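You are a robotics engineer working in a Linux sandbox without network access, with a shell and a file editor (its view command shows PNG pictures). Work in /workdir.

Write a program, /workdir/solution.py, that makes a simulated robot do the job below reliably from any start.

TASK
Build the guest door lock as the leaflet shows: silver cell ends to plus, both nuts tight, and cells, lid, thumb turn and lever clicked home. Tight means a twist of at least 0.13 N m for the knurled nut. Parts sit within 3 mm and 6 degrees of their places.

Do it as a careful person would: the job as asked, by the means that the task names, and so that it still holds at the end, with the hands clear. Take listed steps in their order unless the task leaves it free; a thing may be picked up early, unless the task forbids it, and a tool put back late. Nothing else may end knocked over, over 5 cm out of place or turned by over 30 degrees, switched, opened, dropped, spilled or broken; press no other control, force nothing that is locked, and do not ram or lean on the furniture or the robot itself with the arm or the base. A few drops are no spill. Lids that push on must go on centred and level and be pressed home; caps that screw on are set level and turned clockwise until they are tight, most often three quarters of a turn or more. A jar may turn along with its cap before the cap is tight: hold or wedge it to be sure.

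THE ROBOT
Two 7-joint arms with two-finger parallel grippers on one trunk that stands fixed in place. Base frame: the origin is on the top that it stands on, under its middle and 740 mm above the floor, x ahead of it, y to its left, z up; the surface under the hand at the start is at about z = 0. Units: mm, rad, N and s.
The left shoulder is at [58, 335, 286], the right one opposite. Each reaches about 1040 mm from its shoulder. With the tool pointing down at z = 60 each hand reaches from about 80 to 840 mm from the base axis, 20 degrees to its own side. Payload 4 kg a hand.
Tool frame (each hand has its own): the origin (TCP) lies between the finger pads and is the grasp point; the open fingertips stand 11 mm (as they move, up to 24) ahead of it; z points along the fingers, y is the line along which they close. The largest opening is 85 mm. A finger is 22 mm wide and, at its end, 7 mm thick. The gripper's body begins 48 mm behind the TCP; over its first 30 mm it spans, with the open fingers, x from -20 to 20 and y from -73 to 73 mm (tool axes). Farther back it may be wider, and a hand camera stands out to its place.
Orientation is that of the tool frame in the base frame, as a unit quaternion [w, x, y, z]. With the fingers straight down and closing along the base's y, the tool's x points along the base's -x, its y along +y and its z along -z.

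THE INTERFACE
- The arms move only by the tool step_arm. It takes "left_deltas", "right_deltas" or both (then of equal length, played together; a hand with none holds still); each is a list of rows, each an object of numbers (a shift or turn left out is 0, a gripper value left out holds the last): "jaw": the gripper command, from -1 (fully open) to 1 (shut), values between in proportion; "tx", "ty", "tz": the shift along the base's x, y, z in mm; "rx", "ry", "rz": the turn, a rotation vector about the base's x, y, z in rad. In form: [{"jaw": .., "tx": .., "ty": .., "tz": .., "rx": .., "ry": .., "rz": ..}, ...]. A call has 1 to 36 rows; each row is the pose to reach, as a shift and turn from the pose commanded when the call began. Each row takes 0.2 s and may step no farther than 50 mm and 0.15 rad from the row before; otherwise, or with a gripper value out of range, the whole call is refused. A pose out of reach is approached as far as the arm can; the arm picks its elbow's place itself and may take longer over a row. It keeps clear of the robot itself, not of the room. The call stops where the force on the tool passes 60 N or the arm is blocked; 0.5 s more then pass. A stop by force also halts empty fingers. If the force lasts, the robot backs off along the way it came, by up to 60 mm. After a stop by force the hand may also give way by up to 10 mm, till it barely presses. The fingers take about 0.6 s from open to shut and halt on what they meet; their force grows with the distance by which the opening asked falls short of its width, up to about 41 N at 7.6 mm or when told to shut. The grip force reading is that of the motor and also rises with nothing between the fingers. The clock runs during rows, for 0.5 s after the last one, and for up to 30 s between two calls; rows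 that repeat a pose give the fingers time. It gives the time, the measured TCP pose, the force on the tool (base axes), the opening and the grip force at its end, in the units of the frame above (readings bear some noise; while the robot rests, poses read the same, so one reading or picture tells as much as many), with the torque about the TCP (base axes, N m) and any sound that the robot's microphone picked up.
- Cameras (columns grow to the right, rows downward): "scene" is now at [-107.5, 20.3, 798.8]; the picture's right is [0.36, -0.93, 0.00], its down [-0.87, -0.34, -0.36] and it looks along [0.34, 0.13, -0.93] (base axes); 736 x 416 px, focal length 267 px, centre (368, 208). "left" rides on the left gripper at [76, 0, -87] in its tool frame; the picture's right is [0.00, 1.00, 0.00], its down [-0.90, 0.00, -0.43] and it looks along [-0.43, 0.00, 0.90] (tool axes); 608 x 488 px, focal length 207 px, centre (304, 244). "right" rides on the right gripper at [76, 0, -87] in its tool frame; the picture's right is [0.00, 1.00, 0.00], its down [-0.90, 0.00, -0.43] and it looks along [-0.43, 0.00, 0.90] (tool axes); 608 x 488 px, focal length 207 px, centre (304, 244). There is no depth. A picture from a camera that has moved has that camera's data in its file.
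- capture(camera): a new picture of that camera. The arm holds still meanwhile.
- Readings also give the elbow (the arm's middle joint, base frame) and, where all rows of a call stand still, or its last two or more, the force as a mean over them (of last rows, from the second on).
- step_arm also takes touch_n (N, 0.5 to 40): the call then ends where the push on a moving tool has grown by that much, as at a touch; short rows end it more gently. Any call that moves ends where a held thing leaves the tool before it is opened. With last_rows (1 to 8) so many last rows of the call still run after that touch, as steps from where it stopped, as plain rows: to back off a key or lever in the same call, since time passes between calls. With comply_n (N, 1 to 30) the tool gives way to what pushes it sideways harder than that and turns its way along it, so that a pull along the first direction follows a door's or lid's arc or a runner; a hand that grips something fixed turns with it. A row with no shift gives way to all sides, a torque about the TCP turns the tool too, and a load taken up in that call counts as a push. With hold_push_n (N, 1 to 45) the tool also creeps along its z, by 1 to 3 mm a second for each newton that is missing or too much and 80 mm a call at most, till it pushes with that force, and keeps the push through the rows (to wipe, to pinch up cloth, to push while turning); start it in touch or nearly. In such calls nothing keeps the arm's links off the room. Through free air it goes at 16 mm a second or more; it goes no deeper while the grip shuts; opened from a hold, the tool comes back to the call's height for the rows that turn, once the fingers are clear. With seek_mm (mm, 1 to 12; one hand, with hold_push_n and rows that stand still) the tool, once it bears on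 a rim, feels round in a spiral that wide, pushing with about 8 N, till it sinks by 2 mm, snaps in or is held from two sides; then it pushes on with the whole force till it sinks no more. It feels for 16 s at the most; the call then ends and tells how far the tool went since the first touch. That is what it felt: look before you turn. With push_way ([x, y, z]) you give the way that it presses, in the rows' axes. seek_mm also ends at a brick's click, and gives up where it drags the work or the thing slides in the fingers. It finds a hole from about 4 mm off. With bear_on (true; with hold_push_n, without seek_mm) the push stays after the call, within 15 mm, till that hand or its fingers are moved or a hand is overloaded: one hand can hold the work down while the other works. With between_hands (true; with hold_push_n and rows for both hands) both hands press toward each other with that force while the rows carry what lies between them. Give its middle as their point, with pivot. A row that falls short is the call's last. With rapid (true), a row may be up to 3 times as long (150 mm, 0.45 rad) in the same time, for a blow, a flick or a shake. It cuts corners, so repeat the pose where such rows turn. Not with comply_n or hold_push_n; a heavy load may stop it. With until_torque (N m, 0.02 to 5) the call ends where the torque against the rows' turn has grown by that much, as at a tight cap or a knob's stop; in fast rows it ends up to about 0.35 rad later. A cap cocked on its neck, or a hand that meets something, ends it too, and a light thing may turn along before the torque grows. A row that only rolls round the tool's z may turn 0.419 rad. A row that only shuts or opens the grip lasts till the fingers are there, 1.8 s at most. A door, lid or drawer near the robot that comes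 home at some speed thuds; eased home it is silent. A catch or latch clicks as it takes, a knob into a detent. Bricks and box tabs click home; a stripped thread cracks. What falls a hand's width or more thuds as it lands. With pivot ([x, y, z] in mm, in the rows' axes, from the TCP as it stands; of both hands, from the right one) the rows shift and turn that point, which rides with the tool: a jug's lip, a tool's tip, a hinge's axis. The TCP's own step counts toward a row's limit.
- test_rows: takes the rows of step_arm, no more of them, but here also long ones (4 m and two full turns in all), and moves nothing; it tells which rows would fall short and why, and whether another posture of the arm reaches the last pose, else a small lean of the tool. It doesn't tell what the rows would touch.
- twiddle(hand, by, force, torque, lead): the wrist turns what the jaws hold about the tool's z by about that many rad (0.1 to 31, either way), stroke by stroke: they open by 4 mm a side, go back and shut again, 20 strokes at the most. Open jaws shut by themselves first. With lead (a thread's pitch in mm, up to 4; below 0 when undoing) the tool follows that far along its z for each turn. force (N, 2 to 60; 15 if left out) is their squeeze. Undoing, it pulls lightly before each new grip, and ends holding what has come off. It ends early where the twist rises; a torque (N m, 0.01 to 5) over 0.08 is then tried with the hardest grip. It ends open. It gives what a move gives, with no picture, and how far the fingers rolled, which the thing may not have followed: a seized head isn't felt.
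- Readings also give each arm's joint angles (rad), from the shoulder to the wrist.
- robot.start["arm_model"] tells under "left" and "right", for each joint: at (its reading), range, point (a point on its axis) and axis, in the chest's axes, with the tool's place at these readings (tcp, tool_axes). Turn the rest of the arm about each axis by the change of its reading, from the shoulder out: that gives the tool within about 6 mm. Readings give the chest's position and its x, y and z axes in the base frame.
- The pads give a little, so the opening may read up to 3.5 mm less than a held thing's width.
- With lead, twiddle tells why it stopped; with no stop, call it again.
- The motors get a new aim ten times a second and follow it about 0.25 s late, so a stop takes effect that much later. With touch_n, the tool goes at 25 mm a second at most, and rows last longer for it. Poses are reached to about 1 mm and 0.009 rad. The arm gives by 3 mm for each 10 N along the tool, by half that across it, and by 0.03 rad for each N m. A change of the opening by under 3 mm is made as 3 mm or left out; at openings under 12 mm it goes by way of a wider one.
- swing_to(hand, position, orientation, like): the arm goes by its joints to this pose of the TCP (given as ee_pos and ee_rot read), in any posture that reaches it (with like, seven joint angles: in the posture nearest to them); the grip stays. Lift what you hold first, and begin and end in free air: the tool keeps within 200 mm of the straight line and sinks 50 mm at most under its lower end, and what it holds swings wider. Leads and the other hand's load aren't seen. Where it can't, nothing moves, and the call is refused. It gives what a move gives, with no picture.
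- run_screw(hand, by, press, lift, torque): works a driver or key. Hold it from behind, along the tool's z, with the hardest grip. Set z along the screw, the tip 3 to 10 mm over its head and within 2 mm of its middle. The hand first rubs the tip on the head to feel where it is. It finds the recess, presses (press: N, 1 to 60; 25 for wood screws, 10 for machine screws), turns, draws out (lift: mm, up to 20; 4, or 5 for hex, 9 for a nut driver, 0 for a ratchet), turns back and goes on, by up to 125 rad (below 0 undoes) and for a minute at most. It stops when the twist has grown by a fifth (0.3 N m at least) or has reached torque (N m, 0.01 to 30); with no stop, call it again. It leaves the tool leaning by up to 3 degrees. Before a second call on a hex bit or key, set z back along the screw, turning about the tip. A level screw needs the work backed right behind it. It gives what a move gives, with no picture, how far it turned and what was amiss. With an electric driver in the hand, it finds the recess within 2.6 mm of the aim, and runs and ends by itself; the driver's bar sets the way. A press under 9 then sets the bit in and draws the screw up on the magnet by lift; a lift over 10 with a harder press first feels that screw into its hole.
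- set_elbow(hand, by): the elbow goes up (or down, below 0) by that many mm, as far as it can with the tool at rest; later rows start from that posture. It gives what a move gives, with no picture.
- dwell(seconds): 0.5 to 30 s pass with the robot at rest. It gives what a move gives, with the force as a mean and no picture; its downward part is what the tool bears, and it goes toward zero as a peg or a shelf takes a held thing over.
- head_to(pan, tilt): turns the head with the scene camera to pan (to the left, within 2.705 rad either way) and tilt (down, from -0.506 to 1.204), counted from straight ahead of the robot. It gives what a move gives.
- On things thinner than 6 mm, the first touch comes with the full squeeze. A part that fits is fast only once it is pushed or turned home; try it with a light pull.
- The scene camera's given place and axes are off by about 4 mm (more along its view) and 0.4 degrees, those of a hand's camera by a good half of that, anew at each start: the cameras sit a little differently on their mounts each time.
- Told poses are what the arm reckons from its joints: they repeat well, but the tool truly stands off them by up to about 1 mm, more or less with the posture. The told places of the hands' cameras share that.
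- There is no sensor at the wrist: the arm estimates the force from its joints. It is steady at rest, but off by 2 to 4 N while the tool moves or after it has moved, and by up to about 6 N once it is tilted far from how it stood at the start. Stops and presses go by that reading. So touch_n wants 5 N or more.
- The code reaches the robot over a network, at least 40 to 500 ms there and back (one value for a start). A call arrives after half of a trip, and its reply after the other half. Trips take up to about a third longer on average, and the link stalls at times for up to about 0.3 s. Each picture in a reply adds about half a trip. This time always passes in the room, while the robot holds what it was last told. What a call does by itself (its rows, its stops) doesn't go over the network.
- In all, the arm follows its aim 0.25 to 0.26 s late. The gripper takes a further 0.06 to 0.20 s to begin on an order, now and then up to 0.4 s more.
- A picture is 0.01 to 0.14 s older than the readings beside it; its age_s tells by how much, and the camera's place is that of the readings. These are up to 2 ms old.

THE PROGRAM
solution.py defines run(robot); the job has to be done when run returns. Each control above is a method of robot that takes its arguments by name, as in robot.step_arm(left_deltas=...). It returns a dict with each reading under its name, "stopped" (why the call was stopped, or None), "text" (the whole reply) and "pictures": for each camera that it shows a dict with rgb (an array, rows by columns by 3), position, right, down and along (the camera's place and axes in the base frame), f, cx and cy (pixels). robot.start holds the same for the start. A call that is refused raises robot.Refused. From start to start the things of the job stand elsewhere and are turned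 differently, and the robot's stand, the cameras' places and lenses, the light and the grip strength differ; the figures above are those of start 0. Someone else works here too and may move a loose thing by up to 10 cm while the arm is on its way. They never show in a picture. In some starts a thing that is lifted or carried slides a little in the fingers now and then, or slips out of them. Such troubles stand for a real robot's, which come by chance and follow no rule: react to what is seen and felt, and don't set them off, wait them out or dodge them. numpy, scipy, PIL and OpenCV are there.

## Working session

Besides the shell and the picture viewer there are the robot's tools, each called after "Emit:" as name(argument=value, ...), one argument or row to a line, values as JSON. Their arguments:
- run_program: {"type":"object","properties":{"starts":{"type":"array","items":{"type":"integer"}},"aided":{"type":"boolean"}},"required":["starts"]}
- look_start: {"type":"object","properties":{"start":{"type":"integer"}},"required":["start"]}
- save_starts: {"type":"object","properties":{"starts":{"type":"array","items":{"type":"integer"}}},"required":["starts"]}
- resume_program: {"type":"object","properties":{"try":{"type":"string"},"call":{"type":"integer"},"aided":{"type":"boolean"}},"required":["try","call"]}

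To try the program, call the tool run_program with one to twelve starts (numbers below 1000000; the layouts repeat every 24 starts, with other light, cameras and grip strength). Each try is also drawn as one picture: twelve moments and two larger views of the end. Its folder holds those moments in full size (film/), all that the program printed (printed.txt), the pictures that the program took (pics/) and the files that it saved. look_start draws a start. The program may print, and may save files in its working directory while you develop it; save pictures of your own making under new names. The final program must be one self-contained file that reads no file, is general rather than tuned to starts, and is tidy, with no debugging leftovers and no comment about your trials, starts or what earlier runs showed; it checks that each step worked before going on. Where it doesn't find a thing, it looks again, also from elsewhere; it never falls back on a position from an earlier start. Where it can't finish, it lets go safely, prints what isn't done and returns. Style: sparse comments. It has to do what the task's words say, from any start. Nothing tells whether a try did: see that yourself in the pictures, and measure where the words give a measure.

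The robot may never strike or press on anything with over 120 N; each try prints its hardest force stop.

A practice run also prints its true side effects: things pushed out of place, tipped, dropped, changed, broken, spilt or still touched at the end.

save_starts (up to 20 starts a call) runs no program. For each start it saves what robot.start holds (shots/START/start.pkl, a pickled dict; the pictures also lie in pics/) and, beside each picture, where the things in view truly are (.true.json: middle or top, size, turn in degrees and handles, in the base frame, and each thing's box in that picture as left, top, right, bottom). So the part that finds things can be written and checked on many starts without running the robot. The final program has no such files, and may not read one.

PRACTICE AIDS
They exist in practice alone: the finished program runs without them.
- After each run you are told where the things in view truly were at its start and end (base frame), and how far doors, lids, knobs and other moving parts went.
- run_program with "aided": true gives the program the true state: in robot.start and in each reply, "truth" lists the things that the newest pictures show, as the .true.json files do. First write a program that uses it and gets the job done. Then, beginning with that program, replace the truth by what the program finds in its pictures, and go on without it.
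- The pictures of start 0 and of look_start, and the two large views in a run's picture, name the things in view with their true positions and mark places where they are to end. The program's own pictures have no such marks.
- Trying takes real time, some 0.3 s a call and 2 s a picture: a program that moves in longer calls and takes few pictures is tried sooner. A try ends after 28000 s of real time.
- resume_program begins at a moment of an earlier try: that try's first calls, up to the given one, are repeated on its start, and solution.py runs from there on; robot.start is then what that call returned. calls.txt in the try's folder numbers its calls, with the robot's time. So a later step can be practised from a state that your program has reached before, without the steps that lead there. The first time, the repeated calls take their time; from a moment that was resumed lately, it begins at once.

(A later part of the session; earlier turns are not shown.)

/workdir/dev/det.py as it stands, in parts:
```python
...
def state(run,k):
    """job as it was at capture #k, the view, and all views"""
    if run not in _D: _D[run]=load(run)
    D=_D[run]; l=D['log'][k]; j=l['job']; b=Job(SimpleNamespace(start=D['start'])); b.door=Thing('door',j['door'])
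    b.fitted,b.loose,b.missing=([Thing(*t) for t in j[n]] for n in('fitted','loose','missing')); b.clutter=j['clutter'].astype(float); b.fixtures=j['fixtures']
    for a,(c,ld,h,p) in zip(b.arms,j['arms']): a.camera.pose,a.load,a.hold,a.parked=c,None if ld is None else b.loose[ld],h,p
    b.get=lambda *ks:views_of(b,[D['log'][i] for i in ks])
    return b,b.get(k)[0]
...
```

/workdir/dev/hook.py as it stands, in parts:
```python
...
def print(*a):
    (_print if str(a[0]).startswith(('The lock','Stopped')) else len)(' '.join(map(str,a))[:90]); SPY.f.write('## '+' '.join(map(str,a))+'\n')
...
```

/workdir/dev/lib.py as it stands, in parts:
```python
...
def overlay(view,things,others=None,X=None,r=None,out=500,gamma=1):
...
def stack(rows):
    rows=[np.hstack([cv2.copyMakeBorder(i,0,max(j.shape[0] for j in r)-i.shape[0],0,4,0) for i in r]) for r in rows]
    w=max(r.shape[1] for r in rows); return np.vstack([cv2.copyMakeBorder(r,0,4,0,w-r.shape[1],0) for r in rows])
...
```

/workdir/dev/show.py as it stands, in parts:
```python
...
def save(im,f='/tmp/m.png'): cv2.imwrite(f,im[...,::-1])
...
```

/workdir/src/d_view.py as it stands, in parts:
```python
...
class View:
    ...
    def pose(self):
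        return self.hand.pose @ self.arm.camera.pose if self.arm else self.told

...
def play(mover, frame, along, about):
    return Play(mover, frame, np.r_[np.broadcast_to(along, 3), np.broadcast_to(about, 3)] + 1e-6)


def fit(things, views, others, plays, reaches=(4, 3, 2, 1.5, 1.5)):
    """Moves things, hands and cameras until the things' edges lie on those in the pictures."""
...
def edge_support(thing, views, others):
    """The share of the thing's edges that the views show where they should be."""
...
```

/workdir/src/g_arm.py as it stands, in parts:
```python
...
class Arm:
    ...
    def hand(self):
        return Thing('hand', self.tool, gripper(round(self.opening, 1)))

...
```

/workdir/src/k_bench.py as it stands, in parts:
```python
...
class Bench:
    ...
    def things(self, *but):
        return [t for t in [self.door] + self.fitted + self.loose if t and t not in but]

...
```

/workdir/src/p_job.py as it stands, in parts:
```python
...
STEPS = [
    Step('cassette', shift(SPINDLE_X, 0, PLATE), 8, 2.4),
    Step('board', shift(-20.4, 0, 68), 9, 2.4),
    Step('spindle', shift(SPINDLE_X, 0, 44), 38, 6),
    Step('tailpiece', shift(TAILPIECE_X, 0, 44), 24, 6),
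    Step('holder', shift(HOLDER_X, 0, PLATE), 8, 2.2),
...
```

Emit:
run_program(
  starts=[12,13,14,15,16,17,18,19,20,21,22,23],
)

```text
start 12: the program ran to its end; ended at 996 s after 270 calls; force stops 0; side effects: none; picture: runs/024_start12/film.png
truly, at the start (base frame, mm): spring cassette middle [318.0, 259.0, 7.0], turned -148.0 degrees; lock circuit board middle [95.0, 88.0, 7.0], turned 27.0 degrees; square spindle middle [390.0, 333.0, 41.0], turned -82.0 degrees; brass tailpiece middle [397.0, 284.0, 34.0], turned -82.0 degrees; cell holder middle [157.0, 430.0, 7.0], turned 169.0 degrees; lock cover middle [286.0, -254.0, 13.0], turned -110.0 degrees; lock cell middle [408.0, 578.0, 7.0], turned -106.0 degrees; lock cell middle [397.0, 157.0, 7.0], turned -39.0 degrees; lock cell middle [578.0, 448.0, 7.0], turned 19.0 degrees; lock cell middle [71.0, 193.0, 7.0], turned -155.0 degrees; knurled nut middle [434.0, -314.0, 7.0], turned 5.0 degrees; knurled nut middle [100.0, -74.0, 7.0], turned -41.0 degrees; battery lid middle [439.0, -66.0, 13.0], turned 161.0 degrees; thumb turn middle [628.0, -156.0, 11.0], turned -36.0 degrees; door lever middle [589.0, -282.0, 11.0], turned -83.0 degrees; cell rest middle [340.0, 485.0, 5.0], turned -90.0 degrees
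truly, at the end (base frame, mm): spring cassette middle [318.0, 259.0, 7.0], turned -148.0 degrees; lock circuit board middle [95.0, 88.0, 7.0], turned 27.0 degrees; square spindle middle [390.0, 333.0, 41.0], turned -82.0 degrees; brass tailpiece middle [397.0, 284.0, 34.0], turned -82.0 degrees; cell holder middle [157.0, 430.0, 7.0], turned 169.0 degrees; lock cover middle [286.0, -254.0, 13.0], turned -110.0 degrees; lock cell middle [408.0, 578.0, 7.0], turned -106.0 degrees; lock cell middle [397.0, 157.0, 7.0], turned -39.0 degrees; lock cell middle [578.0, 448.0, 7.0], turned 19.0 degrees; lock cell middle [71.0, 193.0, 7.0], turned -155.0 degrees; knurled nut middle [434.0, -314.0, 7.0], turned 5.0 degrees; knurled nut middle [100.0, -74.0, 7.0], turned -41.0 degrees; battery lid middle [439.0, -66.0, 13.0], turned 161.0 degrees; thumb turn middle [628.0, -156.0, 11.0], turned -36.0 degrees; door lever middle [589.0, -282.0, 11.0], turned -83.0 degrees
Stopped: the cassette could not be fitted. Not fitted: cassette, board, spindle, tailpiece
real 1412 s, cpu 173 s, 291 MB

start 13: the program ran to its end; ended at 1743 s after 523 calls; force stops 0; side effects: none; picture: runs/024_start13/film.png
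truly, at the start (base frame, mm): spring cassette middle [361.0, 192.0, 7.0], turned -29.0 degrees; lock circuit board middle [342.0, 616.0, 7.0], turned 7.0 degrees; square spindle middle [430.0, 475.0, 41.0], turned -69.0 degrees; brass tailpiece middle [448.0, 428.0, 34.0], turned -69.0 degrees; cell holder middle [313.0, 354.0, 7.0], turned -167.0 degrees; lock cover middle [272.0, -116.0, 13.0], turned 3.0 degrees; lock cell middle [6.0, 242.0, 7.0], turned -127.0 degrees; lock cell middle [183.0, 519.0, 7.0], turned -124.0 degrees; lock cell middle [177.0, 314.0, 7.0], turned -66.0 degrees; lock cell middle [316.0, 428.0, 7.0], turned -173.0 degrees; knurled nut middle [329.0, -320.0, 7.0], turned -49.0 degrees; knurled nut middle [144.0, -273.0, 7.0], turned 11.0 degrees; battery lid middle [342.0, -433.0, 13.0], turned 92.0 degrees; thumb turn middle [150.0, -196.0, 11.0], turned 33.0 degrees; door lever middle [370.0, 11.0, 11.0], turned -112.0 degrees; oil can middle [660.0, 600.0, 93.0], turned -70.0 degrees
truly, at the end (base frame, mm): lock cover middle [246.0, 164.0, 74.0], turned -90.0 degrees; knurled nut middle [245.0, 240.0, 94.0], turned -33.0 degrees; knurled nut middle [245.0, 84.0, 94.0], turned 17.0 degrees; battery lid middle [245.0, 8.0, 74.0], turned -90.0 degrees; thumb turn middle [245.0, 158.0, 98.0], turned 90.0 degrees; door lever middle [296.0, 202.0, 110.0], turned -90.0 degrees
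The lock is built.
real 2511 s, cpu 219 s, 329 MB

start 14: the program ran to its end; ended at 1804 s after 552 calls; force stops 0; side effects: none; picture: runs/024_start14/film.png
truly, at the start (base frame, mm): spring cassette middle [276.0, -99.0, 7.0], turned 18.0 degrees; lock circuit board middle [113.0, -40.0, 7.0], turned -110.0 degrees; square spindle middle [495.0, 32.0, 41.0], turned -85.0 degrees; brass tailpiece middle [499.0, -18.0, 34.0], turned -85.0 degrees; cell holder middle [293.0, 16.0, 7.0], turned 5.0 degrees; lock cover middle [201.0, -645.0, 13.0], turned -14.0 degrees; lock cell middle [60.0, 133.0, 7.0], turned -12.0 degrees; lock cell middle [147.0, 127.0, 7.0], turned 134.0 degrees; lock cell middle [420.0, -113.0, 7.0], turned 72.0 degrees; lock cell middle [183.0, -91.0, 7.0], turned 136.0 degrees; knurled nut middle [289.0, -564.0, 7.0], turned -75.0 degrees; battery lid middle [120.0, -774.0, 13.0], turned -138.0 degrees; thumb turn middle [78.0, -522.0, 11.0], turned -17.0 degrees; door lever middle [414.0, -243.0, 11.0], turned -27.0 degrees; lever rest middle [445.0, -550.0, 20.0], turned 180.0 degrees; spindle block middle [499.0, -18.0, 13.0], turned -85.0 degrees
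truly, at the end (base frame, mm): lock cover middle [245.0, -237.0, 74.0], turned -90.0 degrees; knurled nut middle [245.0, -316.0, 94.0], turned -79.0 degrees; knurled nut middle [245.0, -160.0, 94.0], turned -12.0 degrees; battery lid middle [245.0, -392.0, 74.0], turned -90.0 degrees; thumb turn middle [245.0, -242.0, 98.0], turned 90.0 degrees; door lever middle [296.0, -198.0, 110.0], turned -90.0 degrees
The lock is built.
real 2767 s, cpu 326 s, 291 MB

start 15: the program ran to its end; ended at 1567 s after 511 calls; force stops 0; side effects: none; picture: runs/024_start15/film.png
truly, at the start (base frame, mm): spring cassette middle [469.0, 404.0, 7.0], turned 94.0 degrees; lock circuit board middle [510.0, 79.0, 7.0], turned 107.0 degrees; square spindle middle [470.0, 311.0, 41.0], turned -63.0 degrees; brass tailpiece middle [493.0, 266.0, 34.0], turned -63.0 degrees; cell holder middle [187.0, 309.0, 7.0], turned 83.0 degrees; lock cover middle [360.0, -307.0, 13.0], turned -29.0 degrees; lock cell middle [238.0, 162.0, 7.0], turned 50.0 degrees; lock cell middle [315.0, 254.0, 7.0], turned 10.0 degrees; lock cell middle [312.0, 322.0, 7.0], turned 123.0 degrees; lock cell middle [342.0, 486.0, 7.0], turned -86.0 degrees; knurled nut middle [581.0, -253.0, 7.0], turned 38.0 degrees; battery lid middle [118.0, -118.0, 13.0], turned -91.0 degrees; thumb turn middle [442.0, -430.0, 11.0], turned 5.0 degrees; door lever middle [494.0, -139.0, 11.0], turned -62.0 degrees; cell rest middle [340.0, 385.0, 5.0], turned -90.0 degrees; spindle block middle [493.0, 266.0, 13.0], turned -63.0 degrees
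truly, at the end (base frame, mm): lock cover middle [295.0, 13.0, 74.0], turned -90.0 degrees; knurled nut middle [295.0, -66.0, 94.0], turned -115.0 degrees; knurled nut middle [295.0, 90.0, 94.0], turned 77.0 degrees; battery lid middle [295.0, -142.0, 74.0], turned -90.0 degrees; thumb turn middle [295.0, 8.0, 98.0], turned 90.0 degrees; door lever middle [346.0, 52.0, 110.0], turned -90.0 degrees
The lock is built.
real 2424 s, cpu 198 s, 302 MB

start 16: the program ran to its end; ended at 2122 s after 606 calls; force stops 0; side effects: none; picture: runs/024_start16/film.png
truly, at the start (base frame, mm): spring cassette middle [318.0, 451.0, 7.0], turned -149.0 degrees; lock circuit board middle [363.0, 184.0, 7.0], turned -61.0 degrees; square spindle middle [455.0, 234.0, 41.0], turned -96.0 degrees; brass tailpiece middle [449.0, 184.0, 34.0], turned -96.0 degrees; cell holder middle [329.0, 262.0, 7.0], turned -2.0 degrees; lock cover middle [252.0, -386.0, 13.0], turned 179.0 degrees; lock cell middle [168.0, 318.0, 7.0], turned -131.0 degrees; lock cell middle [455.0, 517.0, 7.0], turned -43.0 degrees; lock cell middle [74.0, 111.0, 7.0], turned 117.0 degrees; lock cell middle [509.0, 387.0, 7.0], turned 109.0 degrees; knurled nut middle [510.0, -170.0, 7.0], turned 116.0 degrees; knurled nut middle [190.0, -317.0, 7.0], turned 86.0 degrees; battery lid middle [392.0, -511.0, 13.0], turned -156.0 degrees; thumb turn middle [394.0, -372.0, 11.0], turned -171.0 degrees; door lever middle [427.0, -49.0, 11.0], turned 110.0 degrees; oil can middle [710.0, 450.0, 93.0], turned -70.0 degrees
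truly, at the end (base frame, mm): spring cassette middle [295.0, 52.0, 72.0], turned 90.0 degrees; square spindle middle [295.0, 52.0, 80.0], turned -90.0 degrees; lock cover middle [295.0, 14.0, 74.0], turned -90.0 degrees; knurled nut middle [295.0, 90.0, 94.0], turned 118.0 degrees; knurled nut middle [295.0, -66.0, 94.0], turned 91.0 degrees; battery lid middle [295.0, -142.0, 74.0], turned -90.0 degrees; thumb turn middle [295.0, 8.0, 98.0], turned -90.0 degrees; door lever middle [346.0, 52.0, 110.0], turned -89.0 degrees
The lock is built.
real 2920 s, cpu 266 s, 343 MB

start 17: the program ran to its end; ended at 1550 s after 468 calls; force stops 0; side effects: none; picture: runs/024_start17/film.png
truly, at the start (base frame, mm): spring cassette middle [111.0, 96.0, 7.0], turned 8.0 degrees; lock circuit board middle [289.0, 133.0, 7.0], turned -175.0 degrees; square spindle middle [475.0, 192.0, 41.0], turned -95.0 degrees; brass tailpiece middle [470.0, 143.0, 34.0], turned -95.0 degrees; cell holder middle [194.0, 265.0, 7.0], turned -76.0 degrees; lock cover middle [308.0, -391.0, 13.0], turned -3.0 degrees; lock cell middle [357.0, 75.0, 7.0], turned 19.0 degrees; lock cell middle [382.0, 212.0, 7.0], turned -7.0 degrees; lock cell middle [207.0, 129.0, 7.0], turned -113.0 degrees; lock cell middle [525.0, 263.0, 7.0], turned -55.0 degrees; knurled nut middle [193.0, -601.0, 7.0], turned 55.0 degrees; knurled nut middle [660.0, -334.0, 7.0], turned 58.0 degrees; battery lid middle [319.0, -502.0, 13.0], turned -10.0 degrees; thumb turn middle [429.0, -508.0, 11.0], turned -144.0 degrees; door lever middle [109.0, -492.0, 11.0], turned -162.0 degrees; spindle block middle [470.0, 143.0, 13.0], turned -95.0 degrees
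truly, at the end (base frame, mm): lock cover middle [295.0, -87.0, 74.0], turned -90.0 degrees; knurled nut middle [295.0, -10.0, 94.0], turned 152.0 degrees; knurled nut middle [295.0, -166.0, 94.0], turned 61.0 degrees; battery lid middle [295.0, -242.0, 74.0], turned -90.0 degrees; thumb turn middle [295.0, -92.0, 98.0], turned -90.0 degrees; door lever middle [346.0, -48.0, 110.0], turned -90.0 degrees
The lock is built.
real 2260 s, cpu 144 s, 305 MB

start 18: the program ran to its end; ended at 2501 s after 790 calls; force stops 0; side effects: none; picture: runs/024_start18/film.png
truly, at the start (base frame, mm): spring cassette middle [208.0, -163.0, 7.0], turned -1.0 degrees; lock circuit board middle [208.0, 96.0, 7.0], turned -145.0 degrees; square spindle middle [467.0, 176.0, 41.0], turned -88.0 degrees; brass tailpiece middle [469.0, 126.0, 34.0], turned -88.0 degrees; cell holder middle [365.0, 127.0, 7.0], turned 102.0 degrees; lock cover middle [343.0, -401.0, 13.0], turned 3.0 degrees; lock cell middle [298.0, 78.0, 7.0], turned -106.0 degrees; lock cell middle [375.0, 372.0, 7.0], turned 20.0 degrees; lock cell middle [121.0, 202.0, 7.0], turned 50.0 degrees; lock cell middle [585.0, 258.0, 7.0], turned -147.0 degrees; knurled nut middle [257.0, -484.0, 7.0], turned 110.0 degrees; knurled nut middle [292.0, -525.0, 7.0], turned -108.0 degrees; battery lid middle [486.0, -246.0, 13.0], turned 146.0 degrees; thumb turn middle [626.0, -531.0, 11.0], turned 131.0 degrees; door lever middle [464.0, -93.0, 11.0], turned -19.0 degrees; spindle block middle [469.0, 126.0, 13.0], turned -88.0 degrees
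truly, at the end (base frame, mm): lock cover middle [294.0, -87.0, 74.0], turned -90.0 degrees; knurled nut middle [295.0, -166.0, 94.0], turned 138.0 degrees; knurled nut middle [295.0, -10.0, 94.0], turned -51.0 degrees; battery lid middle [295.0, -242.0, 74.0], turned -90.0 degrees; thumb turn middle [295.0, -92.0, 98.0], turned -90.0 degrees; door lever middle [347.0, -48.0, 109.0], turned -90.0 degrees; spindle block middle [469.0, 126.0, 13.0], turned -88.0 degrees; leaflet middle [687.0, -178.0, 133.0], turned -89.0 degrees; lever rest middle [495.0, -400.0, 20.0], turned 180.0 degrees; cell rest middle [340.0, 285.0, 5.0], turned -90.0 degrees
CAP reached
CAP reached
real 3323 s, cpu 319 s, 301 MB

start 19: the program ran to its end; ended at 1333 s after 447 calls; force stops 0; side effects: none; picture: runs/024_start19/film.png
truly, at the start (base frame, mm): spring cassette middle [298.0, 403.0, 7.0], turned -158.0 degrees; lock circuit board middle [165.0, -139.0, 7.0], turned 30.0 degrees; square spindle middle [530.0, 184.0, 41.0], turned -80.0 degrees; brass tailpiece middle [538.0, 135.0, 34.0], turned -80.0 degrees; cell holder middle [423.0, 99.0, 7.0], turned 148.0 degrees; lock cover middle [283.0, -408.0, 13.0], turned -169.0 degrees; lock cell middle [348.0, 202.0, 7.0], turned -128.0 degrees; lock cell middle [209.0, 58.0, 7.0], turned -85.0 degrees; lock cell middle [73.0, 166.0, 7.0], turned -17.0 degrees; lock cell middle [418.0, -3.0, 7.0], turned 142.0 degrees; knurled nut middle [383.0, -532.0, 7.0], turned -95.0 degrees; knurled nut middle [406.0, -349.0, 7.0], turned -34.0 degrees; battery lid middle [158.0, -581.0, 13.0], turned 79.0 degrees; thumb turn middle [307.0, -546.0, 11.0], turned 25.0 degrees; door lever middle [524.0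, -547.0, 11.0], turned -19.0 degrees; spindle block middle [538.0, 135.0, 13.0], turned -80.0 degrees
truly, at the end (base frame, mm): lock cover middle [295.0, -87.0, 74.0], turned -90.0 degrees; knurled nut middle [295.0, -10.0, 94.0], turned -34.0 degrees; knurled nut middle [295.0, -166.0, 94.0], turned -27.0 degrees; battery lid middle [295.0, -242.0, 74.0], turned -90.0 degrees; thumb turn middle [295.0, -92.0, 98.0], turned 90.0 degrees; door lever middle [346.0, -48.0, 110.0], turned -90.0 degrees
The lock is built.
real 2092 s, cpu 123 s, 291 MB

start 20: the program ran to its end; ended at 1574 s after 499 calls; force stops 0; side effects: none; picture: runs/024_start20/film.png
truly, at the start (base frame, mm): spring cassette middle [125.0, -98.0, 7.0], turned -97.0 degrees; lock circuit board middle [400.0, -383.0, 7.0], turned 142.0 degrees; square spindle middle [369.0, -121.0, 41.0], turned -52.0 degrees; brass tailpiece middle [400.0, -161.0, 34.0], turned -52.0 degrees; cell holder middle [226.0, -91.0, 7.0], turned -38.0 degrees; lock cover middle [360.0, -612.0, 13.0], turned -2.0 degrees; lock cell middle [232.0, 47.0, 7.0], turned -101.0 degrees; lock cell middle [646.0, -4.0, 7.0], turned -153.0 degrees; lock cell middle [543.0, 57.0, 7.0], turned -111.0 degrees; lock cell middle [525.0, -194.0, 7.0], turned 61.0 degrees; knurled nut middle [437.0, -726.0, 7.0], turned 72.0 degrees; knurled nut middle [317.0, -698.0, 7.0], turned 147.0 degrees; battery lid middle [157.0, -585.0, 13.0], turned 156.0 degrees; thumb turn middle [256.0, -706.0, 11.0], turned -4.0 degrees; door lever middle [492.0, -339.0, 11.0], turned 105.0 degrees; spindle block middle [400.0, -161.0, 13.0], turned -52.0 degrees
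truly, at the end (base frame, mm): lock cover middle [295.0, -286.0, 74.0], turned -90.0 degrees; knurled nut middle [295.0, -366.0, 94.0], turned 77.0 degrees; knurled nut middle [295.0, -210.0, 94.0], turned -169.0 degrees; battery lid middle [295.0, -442.0, 74.0], turned -90.0 degrees; thumb turn middle [295.0, -292.0, 98.0], turned 90.0 degrees; door lever middle [346.0, -248.0, 110.0], turned -90.0 degrees
The lock is built.
real 2292 s, cpu 160 s, 291 MB

start 21: the program ran to its end; ended at 1489 s after 496 calls; force stops 0; side effects: none; picture: runs/024_start21/film.png
truly, at the start (base frame, mm): spring cassette middle [110.0, 163.0, 7.0], turned -119.0 degrees; lock circuit board middle [385.0, 112.0, 7.0], turned 103.0 degrees; square spindle middle [441.0, 331.0, 41.0], turned -113.0 degrees; brass tailpiece middle [421.0, 285.0, 34.0], turned -113.0 degrees; cell holder middle [192.0, 347.0, 7.0], turned 137.0 degrees; lock cover middle [279.0, -318.0, 13.0], turned -96.0 degrees; lock cell middle [390.0, 466.0, 14.0], turned 89.0 degrees; lock cell middle [288.0, 208.0, 7.0], turned -44.0 degrees; lock cell middle [450.0, 104.0, 7.0], turned -78.0 degrees; lock cell middle [299.0, 591.0, 7.0], turned 10.0 degrees; knurled nut middle [344.0, -139.0, 7.0], turned 134.0 degrees; knurled nut middle [359.0, -380.0, 7.0], turned 12.0 degrees; thumb turn middle [403.0, -371.0, 11.0], turned 72.0 degrees; door lever middle [465.0, -88.0, 11.0], turned -99.0 degrees; leaflet middle [637.0, 13.0, 133.0], turned -86.0 degrees; cell rest middle [358.0, 468.0, 5.0], turned -95.0 degrees
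truly, at the end (base frame, mm): lock cover middle [245.0, 64.0, 74.0], turned -90.0 degrees; knurled nut middle [245.0, -16.0, 94.0], turned 133.0 degrees; knurled nut middle [245.0, 140.0, 94.0], turned 78.0 degrees; battery lid middle [245.0, -92.0, 74.0], turned -90.0 degrees; thumb turn middle [245.0, 58.0, 98.0], turned 90.0 degrees; door lever middle [296.0, 102.0, 110.0], turned -90.0 degrees
The lock is built.
real 2302 s, cpu 220 s, 344 MB

start 22: the program ran to its end; ended at 1647 s after 482 calls; force stops 0; side effects: none; picture: runs/024_start22/film.png
truly, at the start (base frame, mm): spring cassette middle [193.0, -191.0, 7.0], turned 34.0 degrees; lock circuit board middle [214.0, 203.0, 7.0], turned 41.0 degrees; square spindle middle [507.0, 56.0, 41.0], turned -128.0 degrees; brass tailpiece middle [476.0, 17.0, 34.0], turned -128.0 degrees; cell holder middle [61.0, 120.0, 7.0], turned -63.0 degrees; lock cover middle [167.0, -480.0, 13.0], turned -29.0 degrees; lock cell middle [199.0, 19.0, 7.0], turned 80.0 degrees; lock cell middle [407.0, -98.0, 7.0], turned -84.0 degrees; lock cell middle [375.0, 10.0, 7.0], turned 42.0 degrees; lock cell middle [300.0, -33.0, 7.0], turned -155.0 degrees; knurled nut middle [345.0, -622.0, 7.0], turned 95.0 degrees; knurled nut middle [310.0, -728.0, 7.0], turned 146.0 degrees; battery lid middle [478.0, -257.0, 13.0], turned -59.0 degrees; thumb turn middle [476.0, -609.0, 11.0], turned 2.0 degrees; door lever middle [640.0, -479.0, 11.0], turned 8.0 degrees; leaflet middle [666.0, -139.0, 133.0], turned -86.0 degrees
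truly, at the end (base frame, mm): lock cover middle [295.0, -187.0, 74.0], turned -90.0 degrees; knurled nut middle [295.0, -110.0, 94.0], turned 160.0 degrees; knurled nut middle [295.0, -266.0, 94.0], turned -152.0 degrees; battery lid middle [295.0, -342.0, 74.0], turned -90.0 degrees; thumb turn middle [295.0, -192.0, 98.0], turned 89.0 degrees; door lever middle [346.0, -148.0, 110.0], turned -90.0 degrees
The lock is built.
real 2477 s, cpu 218 s, 314 MB

start 23: the program ran to its end; ended at 1609 s after 468 calls; force stops 0; side effects: none; picture: runs/024_start23/film.png
truly, at the start (base frame, mm): spring cassette middle [470.0, 105.0, 7.0], turned 27.0 degrees; lock circuit board middle [266.0, 186.0, 7.0], turned -109.0 degrees; square spindle middle [489.0, 334.0, 41.0], turned -96.0 degrees; brass tailpiece middle [484.0, 284.0, 34.0], turned -96.0 degrees; cell holder middle [376.0, 502.0, 7.0], turned 143.0 degrees; lock cover middle [326.0, -276.0, 13.0], turned -5.0 degrees; lock cell middle [391.0, 116.0, 7.0], turned -85.0 degrees; lock cell middle [161.0, 252.0, 7.0], turned 41.0 degrees; lock cell middle [191.0, 105.0, 7.0], turned -120.0 degrees; lock cell middle [171.0, 354.0, 7.0], turned -143.0 degrees; knurled nut middle [585.0, -274.0, 7.0], turned 4.0 degrees; knurled nut middle [339.0, -446.0, 7.0], turned 40.0 degrees; battery lid middle [232.0, -487.0, 13.0], turned 20.0 degrees; thumb turn middle [149.0, -172.0, 11.0], turned 132.0 degrees; door lever middle [451.0, -81.0, 11.0], turned 98.0 degrees; spindle block middle [484.0, 284.0, 13.0], turned -96.0 degrees
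truly, at the end (base frame, mm): spring cassette middle [295.0, 52.0, 72.0], turned 90.0 degrees; square spindle middle [295.0, 52.0, 80.0], turned 180.0 degrees; lock cover middle [295.0, 13.0, 74.0], turned -90.0 degrees; knurled nut middle [295.0, 90.0, 94.0], turned 39.0 degrees; knurled nut middle [295.0, -66.0, 94.0], turned 78.0 degrees; battery lid middle [295.0, -142.0, 74.0], turned -90.0 degrees; thumb turn middle [295.0, 8.0, 98.0], turned 90.0 degrees; door lever middle [346.0, 52.0, 110.0], turned -90.0 degrees
The lock is built.
real 2479 s, cpu 211 s, 340 MB
```

```bash
cd /workdir; grep -E '^##|REFUSED' runs/024_start12/trace.txt | cut -c1-200 | head -60
```

```text
## door [295.29  49.82   0.5 ] -89.98169934123646 0.7874580266450641 [-0.34  1.93 -0.36  2.45 -0.39  3.04] [ 1.52  1.67 -0.51  5.67  0.03  1.07]
## missing [] weak []
## cassette: there is no way to take it
## look near [318.46 259.38   6.92]
##   found cassette [318.34 258.89   7.05] up [-0. -0.  1.] [0.71 0.77 0.03] 
##   closer cassette [318.24 258.91   6.95] up [-0. -0.  1.] [0.72 0.76 0.05] 
## cassette: there is no way to take it
## look near [318.24 258.91   6.95]
##   found cassette [318.59 258.91   7.27] up [-0. -0.  1.] [0.72 0.75 0.04] 
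##   closer cassette [318.42 258.9    7.26] up [-0. -0.  1.] [0.73 0.75 0.04] 
## cassette: there is no way to take it
## look near [318.42 258.9    7.26]
##   found cassette [318.48 258.91   7.  ] up [-0. -0.  1.] [0.72 0.79 0.04] 
##   closer cassette [318.36 258.87   7.17] up [-0. -0.  1.] [0.73 0.76 0.04] 
## cassette: there is no way to take it
## look near [318.36 258.87   7.17]
##   found cassette [318.27 258.85   7.31] up [-0. -0.  1.] [0.72 0.75 0.04] 
##   closer cassette [318.47 258.97   7.1 ] up [-0. -0.  1.] [0.73 0.75 0.04] 
## cassette: there is no way to take it
## look near [318.47 258.97   7.1 ]
##   found cassette [318.3  258.64   7.23] up [-0. -0.  1.] [0.71 0.76 0.04] 
##   closer cassette [318.51 258.89   7.03] up [-0. -0.  1.] [0.72 0.73 0.04] 
## cassette: there is no way to take it
## look near [318.51 258.89   7.03]
##   found cassette [318.37 258.99   7.25] up [-0. -0.  1.] [0.71 0.78 0.03] 
##   closer cassette [318.36 258.92   7.29] up [-0. -0.  1.] [0.72 0.75 0.04] 
## cassette: there is no way to take it
## look near [318.36 258.92   7.29]
##   found cassette [318.5  259.17   6.98] up [-0. -0.  1.] [0.72 0.8  0.03] 
##   closer cassette [318.37 259.     7.18] up [-0. -0.  1.] [0.73 0.75 0.04] 
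## cassette: there is no way to take it
## look near [318.37 259.     7.18]
##   found cassette [318.54 258.88   7.12] up [-0. -0.  1.] [0.72 0.78 0.04] 
##   closer cassette [318.46 258.94   7.2 ] up [-0. -0.  1.] [0.72 0.76 0.04] 
## cassette: there is no way to take it
## look near [318.46 258.94   7.2 ]
##   found cassette [318.26 258.93   7.25] up [-0. -0.  1.] [0.72 0.78 0.04] 
##   closer cassette [318.28 259.02   7.18] up [-0. -0.  1.] [0.72 0.76 0.04] 
## cassette: there is no way to take it
## look near [318.28 259.02   7.18]
##   found cassette [318.26 258.79   7.19] up [-0. -0.  1.] [0.7  0.77 0.03] 
##   closer cassette [318.3  258.92   7.07] up [-0. -0.  1.] [0.71 0.75 0.03] 
## cassette: there is no way to take it
## look near [318.3  258.92   7.07]
##   found cassette [318.48 259.02   6.97] up [-0. -0.  1.] [0.72 0.79 0.03] 
##   closer cassette [318.3  258.91   6.91] up [-0. -0.  1.] [0.73 0.76 0.04] 
## cassette: there is no way to take it
## look near [318.3  258.91   6.91]
##   found cassette [318.37 258.94   7.2 ] up [-0. -0.  1.] [0.71 0.77 0.04] 
##   closer cassette [318.25 258.98   7.14] up [-0. -0.  1.] [0.72 0.75 0.04] 
## cassette: there is no way to take it
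## look near [318.25 258.98   7.14]
##   found cassette [318.32 258.88   7.11] up [-0. -0.  1.] [0.72 0.78 0.03] 
##   closer cassette [318.4  258.98   7.21] up [-0. -0.  1.] [0.72 0.75 0.04] 
## cassette: there is no way to take it
## Stopped: the cassette could not be fitted. Not fitted: cassette, board, spindle, tailpiece, holder, cell, cell, cell, cell, cover, nut, nut, lid, thumb turn, lever
```

View /workdir/runs/024_start12/film.png

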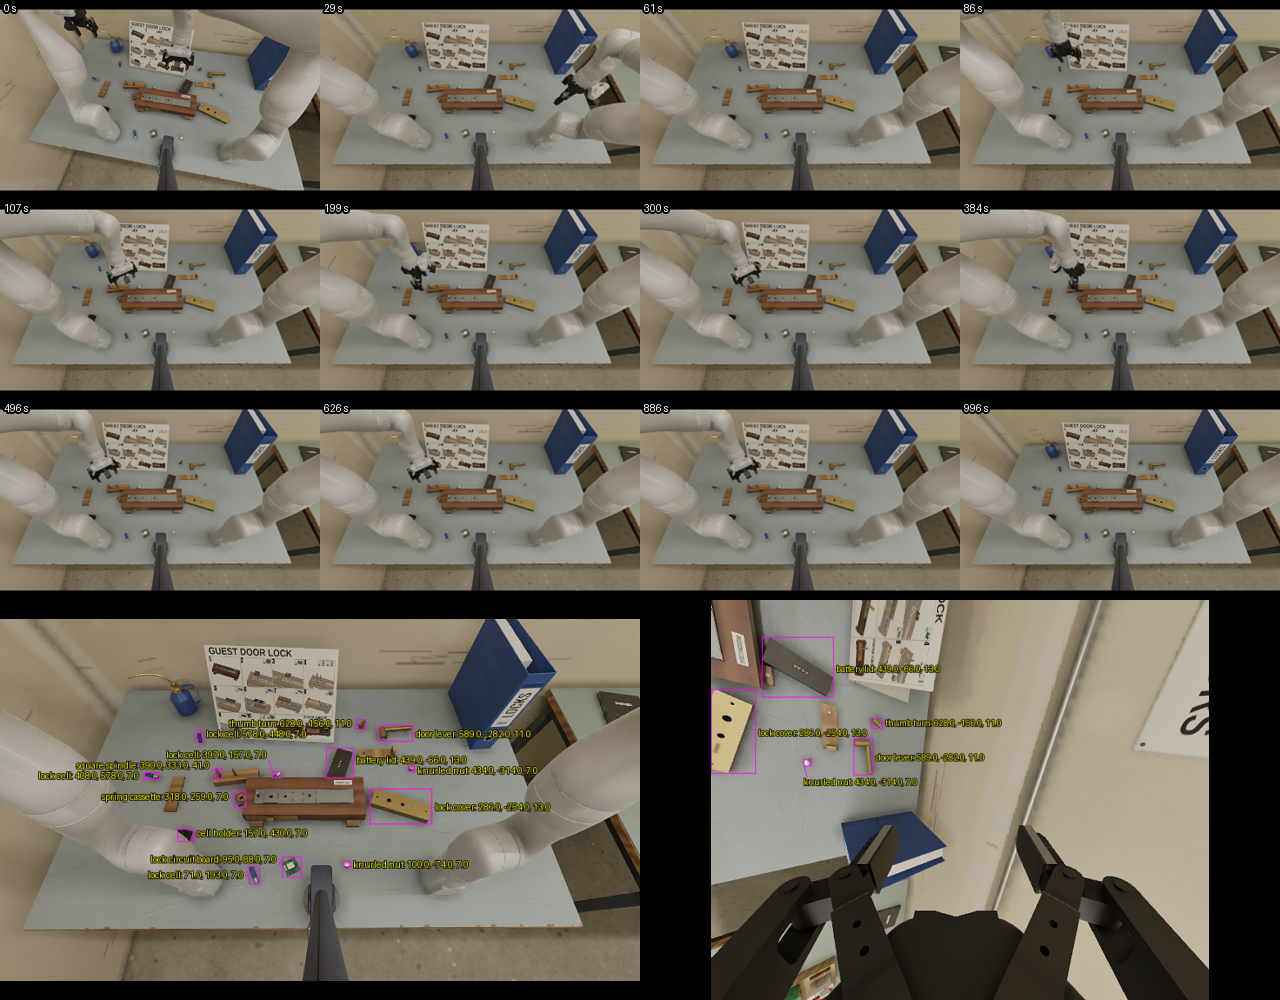

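```bash
cd /workdir; for s in 13 14 15 16 17 18 19 20 21 22 23; do echo "== $s"; grep '^##' runs/024_start$s/trace.txt | grep -E '^## (cassette|board|spindle|tailpiece|holder|cell|cover|nut|lid|thumb turn|lever): |missing|detour|handover|again|gone|look all' | cut -c1-130; done
```

```text
== 13
## missing [] weak []
## cell: it slipped out
## plan nut detour left 6.6 lean 0.26 0.26 31.6 [ 148.89 -270.08   27.84] [ 341.44 -238.56   28.58] 
## plan lever detour left 18.5 lean 0.52 0.79 39.6 [384.49  60.4   28.12] [ 378.63 -288.23   26.77] 
## plan lever handover right 8.2 lean 0.03 0.00 26.5 [ 330.79 -380.67   27.95] [269.14 201.22 142.22] 
== 14
## missing [] weak []
## cassette: there is no way to take it
## plan cassette detour left 9.7 lean 0.26 0.26 47 [271.91 -88.01  26.33] [444.03 160.97  27.13] 
## plan nut detour right 10.3 lean 0.52 0.26 31.6 [  74.98 -444.85   27.9 ] [171.28 -37.5   30.7 ] 
## thumb turn: the arm falls short
## plan lever handover right 6.9 lean 0.03 0.26 26.5 [ 456.95 -248.13   27.35] [ 268.74 -199.08  142.14] 
== 15
## missing [] weak []
## plan cell detour right 9.1 lean 0.26 0.26 21 [247.13 173.23  27.75] [342.07 217.93  28.92] 
## plan nut detour right 8.6 lean 0.52 0.26 31.6 [ 143.11 -441.3    27.9 ] [ 228.36 -566.64   30.7 ] 
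## plan lever handover right 6.8 lean 0.03 0.26 26.5 [ 525.13 -167.62   27.59] [318.48  51.06 142.38] 
== 16
## missing [] weak []
## cassette: the fingers missed it
## cassette: it does not sit right
## plan cell detour right 9.0 lean 0.26 0.26 64 [170.21 318.15  25.03] [136.61 169.52  25.82] 
## plan lever detour right 38.3 lean 0.03 0.00 19.5 [414.08 -60.11  31.44] [161.58 -51.66  33.18] 
## plan lever detour right 18.9 lean 0.52 0.79 39.6 [115.28 -34.96  28.77] [473.23  63.63  26.77] 
## plan lever handover left 7.7 lean 0.03 0.26 26.5 [562.65  20.14  27.97] [318.68  50.88 142.22] 
## plan lever detour left 17.2 lean 0.79 0.52 39.6 [499.9   75.3   27.03] [562.72 240.29  28.23] 
## plan lever handover left 7.7 lean 0.03 0.26 26.5 [563.37  20.37  27.77] [318.68  50.88 142.22] 
## plan lever detour left 17.2 lean 0.79 0.52 39.6 [499.94  75.51  26.76] [562.72 240.29  28.23] 
## plan lever handover left 7.7 lean 0.03 0.26 26.5 [562.92  20.49  27.75] [318.68  50.88 142.22] 
## plan lever detour left 17.2 lean 0.79 0.52 39.6 [499.37  75.58  26.76] [562.72 240.29  28.23] 
## plan lever handover left 7.7 lean 0.03 0.26 26.5 [563.24  20.1   27.55] [318.68  50.88 142.22] 
## plan lever handover left 8.2 lean 0.03 0.26 26.5 [564.42  17.1   27.62] [318.68  50.88 142.22] 
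== 17
## missing [] weak []
## plan lever handover right 10.7 lean 0.55 0.00 26.5 [  73.26 -519.13   27.91] [322.88 -48.52 142.13] 
## plan lever handover right 10.4 lean 0.55 0.00 26.5 [  66.64 -520.94   27.78] [322.88 -48.52 142.13] 
## plan lever handover right 10.5 lean 0.55 0.00 26.5 [  72.62 -519.09   29.04] [322.88 -48.52 142.13] 
== 18
## missing [] weak [('cassette', 0.8)]
## gone cell [373.52 371.01   6.8 ]
## plan lever handover left 6.7 lean 0.03 0.26 26.5 [503.35 -90.52  28.23] [318.15 -49.01 142.35] 
## lever: it is not at its seat
## look all over lever
## look all over lever
## look all over lever
## lever: the lever is not to be found
## look all over lever
## look all over lever
== 19
## missing [] weak []
## plan lever handover right 6.6 lean 0.03 0.26 26.5 [ 565.89 -545.82   27.25] [318.3  -49.11 141.98] 
== 20
## missing [] weak []
## cell: the fingers missed it
## plan cell detour right 7.6 lean 0.00 0.00 64 [ 613.   -148.45   23.34] [185.44 -63.5   23.9 ] 
## plan lever handover right 6.7 lean 0.03 0.26 26.5 [ 467.05 -304.54   27.61] [ 318.41 -248.88  142.38] 
== 21
## missing [] weak []
## plan cell detour left 5.8 lean 0.05 0.00 64 [390.96 462.38  24.75] [406.04 576.04  23.9 ] 
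## plan cell detour left 13.7 lean 0.26 0.26 65.5 [291.91 215.21  23.99] [345.52 376.89  24.92] 
## plan lever handover left 6.6 lean 0.03 0.26 26.5 [ 471.24 -129.25   27.39] [268.22 101.04 141.52] 
== 22
## missing [] weak []
## plan cell detour right 5.0 lean 0.00 0.00 64 [405.96 -97.31  23.09] [451.04 123.96  23.9 ] 
## plan cell detour right 10.8 lean 0.00 0.00 65.5 [300.59 -29.11  22.56] [387.88  75.68  23.61] 
## cell: the fingers missed it
## plan lever handover right 6.7 lean 0.03 0.26 26.5 [ 677.41 -459.94   27.19] [ 318.5  -148.76  141.34] 
== 23
## missing [] weak []
## plan cell detour right 8.4 lean 0.00 0.00 64 [397.49 117.82  23.19] [369.5  229.56  23.9 ] 
## plan lever handover left 6.8 lean 0.03 0.26 26.5 [430.11 -43.3   28.07] [318.57  51.12 142.12] 
## plan lever handover left 6.8 lean 0.03 0.26 26.5 [430.39 -37.69  28.13] [318.57  51.12 142.12] 
```

```bash
cd /workdir; grep -n 'plan lever' runs/024_start18/trace.txt; awk '/plan lever/{f=1} f' runs/024_start18/trace.txt | head -60 | cut -c1-230
```

```text
522:## plan lever handover left 6.7 lean 0.03 0.26 26.5 [503.35 -90.52  28.23] [318.15 -49.01 142.35] 
## plan lever handover left 6.7 lean 0.03 0.26 26.5 [503.35 -90.52  28.23] [318.15 -49.01 142.35] 
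402 t1297.5 step_ r  p[295.1, -91.8, 210.0] F[0.2, 1.0, 0.0] w17.3 g0.1 ey-282.9 
403 t1301.2 swing r  p[526.2, -235.8, 649.2] F[0.9, -0.1, 1.1] w17.3 g0.0 ey-326.0 
404 t1304.4 swing l  p[503.3, -90.9, 209.8] F[1.0, 0.5, 1.5] w0.0 g30.2 ey124.0 
405 t1306.0 step_ l  p[503.2, -90.1, 91.0] F[0.0, 0.2, 1.7] w85.3 g0.0 ey105.9 
406 capture left #66
##   confirm lever 1.3 [0.78 0.56 0.04] [ 0.23  9.54 -0.92 -0.  ] [1.55, -0.25] 
407 t1309.2 step_ l  p[506.8, -92.4, 91.5] F[-0.1, 0.7, 1.9] w26.3 g0.1 ey104.0 
408 t1312.4 step_ l {'touch_n': 9} p[506.4, -92.7, 28.2] F[0.4, 0.5, 1.4] w26.3 g0.0 ey90.9 
##   at [ 0.13  0.13 -0.09  0.   -0.    0.  ]
409 t1313.8 step_ l  p[506.4, -92.7, 28.3] F[0.5, 0.4, 1.4] w13.0 g38.1 ey90.9 
410 t1317.1 step_ l  p[429.9, -19.1, 122.2] F[0.7, 2.2, -1.4] w13.0 g37.7 ey246.9 
411 t1326.4 swing l  p[429.6, -18.6, 122.2] F[0.9, 2.3, -2.2] w13.0 g37.7 ey243.1 
412 t1329.2 step_ l  p[373.5, 22.1, 244.6] F[0.4, 2.8, -0.5] w13.0 g37.6 ey336.0 
413 capture left #67
##   in hand [-1.84 -0.12 -0.49  0.25  0.17 -0.25] [0.66, 0.66] 
414 t1333.1 swing r  p[422.7, -72.8, 304.4] F[0.1, -0.3, -0.6] w17.3 g0.1 ey-325.9 
415 t1334.5 step_ r  p[426.4, -51.5, 283.6] F[1.0, -1.3, -0.3] w40.0 g0.1 ey-319.9 
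416 capture right #68
##   seen by taker 0.603195608144201 [-0.14  0.15 -4.49  0.01 -0.    0.  ] 
417 t1335.6 step_ r  p[425.1, -44.8, 276.9] F[0.4, -1.9, 0.0] w40.0 g0.1 ey-319.1 
418 t1338.0 step_ r {'touch_n': 9} p[428.8, -19.5, 252.1] F[0.4, -0.1, -0.6] w40.0 g0.0 ey-309.9 
419 t1339.4 step_ r  p[428.6, -19.5, 252.6] F[0.2, -0.7, -0.1] w18.0 g37.8 ey-309.9 
420 t1341.0 step_ l  p[373.6, 22.4, 244.9] F[0.2, 3.0, 1.5] w32.4 g0.1 ey336.0 
421 t1342.6 step_ l  p[382.6, 85.6, 308.5] F[0.1, 3.6, 0.8] w32.4 g0.1 ey347.9 
422 t1346.1 swing l  p[526.7, 235.9, 649.2] F[0.4, 0.0, -0.4] w32.4 g0.0 ey331.0 
423 t1348.3 step_ r  p[310.4, -43.3, 202.2] F[-0.3, 0.5, -1.8] w18.0 g38.0 ey-279.1 
424 t1358.3 swing r  p[309.8, -43.4, 201.7] F[1.6, 0.4, -1.8] w18.0 g37.4 ey-280.8 
425 t1360.7 step_ r  p[319.0, -49.1, 184.8] F[0.6, 0.3, -2.5] w18.0 g37.6 ey-246.9 
426 capture right #69
##   in hand [ 0.09 -0.14 -0.81 -0.03  0.09  0.37] [0.6, 0.6] 
427 t1362.3 step_ r  p[318.6, -48.0, 172.1] F[0.6, -0.7, -0.9] w18.0 g37.6 ey-237.9 
428 t1363.1 step_ r  p[318.9, -46.2, 174.2] F[1.4, -0.2, -1.4] w18.0 g38.1 ey-237.9 
429 t1363.9 step_ r  p[317.8, -48.0, 172.0] F[0.8, 0.0, -1.3] w18.0 g37.4 ey-237.9 
430 t1367.3 step_ r {'touch_n': 7} p[319.0, -47.7, 141.1] F[2.4, 2.5, -2.0] w18.0 g38.2 ey-213.0 stopped in row 14 (right hand): TOUCH
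431 t1368.7 step_ r {'touch_n': 12} p[319.1, -47.5, 140.8] F[3.1, 1.4, -2.0] w18.0 g38.1 ey-214.1 stopped in row 4 (right hand): TOUCH
##   heights [ 0.16 -0.14] [0.58 0.05] [ 3.1  1.4 -2. ]
432 t1370.1 step_ r  p[318.2, -48.3, 141.0] F[0.9, 0.0, 0.1] w24.5 g0.0 ey-212.9 
433 t1371.7 step_ r  p[318.3, -48.3, 166.5] F[0.4, 0.2, -0.3] w24.5 g0.1 ey-233.0 
434 t1372.5 step_ r  p[317.5, -48.6, 171.8] F[0.4, 0.0, -0.6] w24.5 g0.1 ey-237.1 
435 t1373.9 step_ r  p[318.7, -48.4, 171.5] F[0.9, 0.3, -0.6] w85.3 g0.1 ey-235.9 
436 capture right #70
437 t1376.0 step_ r  p[385.6, -47.6, 172.6] F[1.3, 0.7, 2.2] w85.3 g0.0 ey-222.9 
438 capture right #71
##   seated [-0.12  2.23  0.03 -1.02  0.41 -0.41] support 0.26 
## lever: it is not at its seat
## look near [348.02 -48.85 109.1 ]
439 t1378.7 step_ r  p[385.5, -47.4, 210.0] F[1.4, 0.8, 0.9] w85.3 g0.2 ey-242.9 
440 t1388.0 swing r  p[307.9, -49.0, 209.6] F[1.3, -1.4, -0.2] w85.3 g0.0 ey-249.2 
441 t1389.2 step_ r  p[307.8, -49.0, 170.3] F[-0.6, 0.3, -0.2] w85.3 g0.0 ey-232.0 
442 capture right #72
443 t1390.2 step_ r  p[308.2, -48.4, 210.4] F[1.4, 2.1, 0.1] w85.3 g0.0 ey-251.1 
444 t1400.5 swing r  p[388.2, -49.0, 210.0] F[0.4, 0.3, 0.6] w85.3 g0.1 ey-232.0 
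445 t1401.9 step_ r  p[387.8, -48.8, 169.8] F[0.2, 0.7, 0.2] w85.3 g0.1 ey-216.1 
446 capture right #73
##   found lever [367.33 -49.68  70.77] up [ 0.   -0.3   0.95] [0.7  0.36 0.09] 
447 t1407.4 step_ r  p[387.3, -48.8, 210.4] F[-0.7, -0.9, 1.3] w85.3 g0.0 ey-231.1 
448 t1422.0 swing r  p[367.4, -10.1, 209.6] F[0.3, -0.1, 0.3] w85.3 g0.2 ey-208.9 
449 t1423.2 step_ r  p[367.1, -9.6, 181.8] F[1.0, 0.8, 0.5] w85.3 g0.1 ey-199.0 
450 capture right #74
```

```bash
cd /workdir; for r in 024_start{13,14,15,16,17,19,20,21,22,23} 023_start{218,219,223,226}; do echo "== $r"; tac runs/$r/trace.txt | awk '{print} /plan lever/{exit}' | tac | grep -E 'heights|heard|seated|click' | sed -E 's/.*(heard.{0,50}).*/\1/' | cut -c1-120 | tr '\n' '|'; echo; done; cd dev; ./p <<'EOF'
from det import *
b,v=state('024_start18',70); V=b.get(70,71)
for v in V: fit([b.door],[v],b.things(b.door),[play(v.hand,v.hand.pose,1.0,0.002)])
seat=b.door.pose@STEPS[-1].seat
part=[t for t in b.loose if t.kind=='lever'][0]; part.pose=seat
R=[[overlay(v,[part],b.things(),part.middle,90,480) for v in V],[overlay(v,[],b.things(),part.middle,90,480) for v in V]]
print(edge_support(part,V,b.things(part)))
save(stack(R))
EOF
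```

```text
== 024_start13
##   heights [16.46 14.96 -1.54] [0.5  0.38] [-1.5 -0.9 -1.5]|##   seated [-0.15  0.36  2.42  0.43  0.66 -0.9 ] support 0.40 |heard: snap | stopped in row 9 (left hand): TOUCH|heard: snap']|
== 024_start14
##   heights [30.22 19.02 15.82  0.32] [1.66 1.57] [ 1.1 -1.4 -2.1]|##   seated [-0.5   0.96 -1.27 -0.91  0.94 -0.33] support 0.41 |heard: snap | stopped in row 12 (left hand): TOUCH|heard: snap']|
== 024_start15
##   heights [30.75 29.75  0.05] [1.74 1.16] [ 2.5 -0.8 -1.3]|##   seated [-0.52  0.28 -0.41 -0.37  0.13 -0.13] support 0.39 |heard: snap | stopped in row 10 (left hand): TOUCH|heard: snap']|
== 024_start16
##   heights [-2.42 -3.72] [2.06 0.8 ] [ 2.2  0.1 -3.5]|##   seated [-0.21  2.38  0.07 -0.49  0.97 -0.5 ] support 0.30 |heard: snap | stopped in row 11 (right hand): TOUCH|heard: snap']|
== 024_start17
##   heights [15.08 -3.62] [2.89 0.55] [ 1.8 -0.1 -0.7]|##   seated [-0.5   0.33 -4.01 -7.21  0.8  -0.24] support 0.44 |heard: snap | stopped in row 11 (left hand): TOUCH|heard: snap']|
== 024_start19
##   heights [22.56 -0.94] [4.02 1.21] [ 0.1  1.3 -3.3]|##   seated [-0.57  0.56 -2.51 -3.04  0.3  -0.34] support 0.43 |heard: snap | stopped in row 10 (left hand): TOUCH|heard: snap']|
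== 024_start20
##   heights [19.79 -0.01] [4.17 1.29] [ 4.  -0.5 -0.9]|##   seated [ 0.44 -0.22 -1.95 -2.55 -0.69 -0.21] support 0.36 |heard: snap | stopped in row 12 (left hand): TOUCH|heard: snap']|
== 024_start21
##   heights [ 0.86 -0.64] [1.95 0.52] [ 0.6  0.6 -2.8]|##   seated [ 0.69  1.86  0.53 -0.55 -0.09 -0.96] support 0.36 |heard: snap | stopped in row 11 (right hand): TOUCH|heard: snap']|
== 024_start22
##   heights [22.97 -0.43] [3.49 0.95] [ 0.4 -0.8 -1.4]|##   seated [-0.36  0.21 -3.85 -3.06  1.71 -0.64] support 0.46 |heard: snap | stopped in row 11 (left hand): TOUCH|heard: snap']|
== 024_start23
##   heights [0.66 0.06] [1.01 0.02] [ 3.2  3.8 -1.2]|##   seated [ 0.31  0.62  2.1   0.08  0.52 -0.66] support 0.38 |heard: snap | stopped in row 11 (right hand): TOUCH|heard: snap']|
== 023_start218
##   heights [ 0.1 -0.1] [0.61 0.16] [ 0.8 -0.4 -1.9]|##   seated [-0.15  2.41 -8.3   1.07 -0.08  0.04] support 0.52 TRUE[1.  0.  0.1] yaw-90.0 tilt4 z[82.0, 136.0]|heard: snap | stopped in row 13 (left hand): TOUCH|heard: snap']|
== 023_start219
##   heights [ 0.06 -0.74] [-0.02 -0.09] [-2.2 -0.8 -2. ]|##   seated [-0.32  0.68 -3.9  -2.84  0.04 -0.47] support 0.44 TRUE[1.1 0.8 0.5] yaw-90.0 tilt3 z[82.0, 136.0]|heard: snap | stopped in row 10 (left hand): TOUCH|heard: snap']|
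== 023_start223
##   heights [ 0.42 -0.08] [1.34 0.89] [ 1.6 -1.7 -1.7]|##   seated [ 0.61  2.12  1.22 -0.21 -0.04 -0.82] support 0.35 TRUE[0.8 1.1 0.3] yaw-90.0 tilt3 z[82.0, 136.0]|heard: snap | stopped in row 10 (right hand): TOUCH|heard: snap']|
== 023_start226
##   heights [-1.26 -2.66] [1.93 0.11] [-0.9  2.2 -1.6]|##   seated [-0.17  0.33 -2.62 -3.55  1.3  -0.67] support 0.43 TRUE[0.8 0.3 0.1] yaw-90.0 tilt3 z[82.0, 136.0]|heard: snap | stopped in row 13 (left hand): TOUCH|heard: snap']|
0.18392890917372653
```

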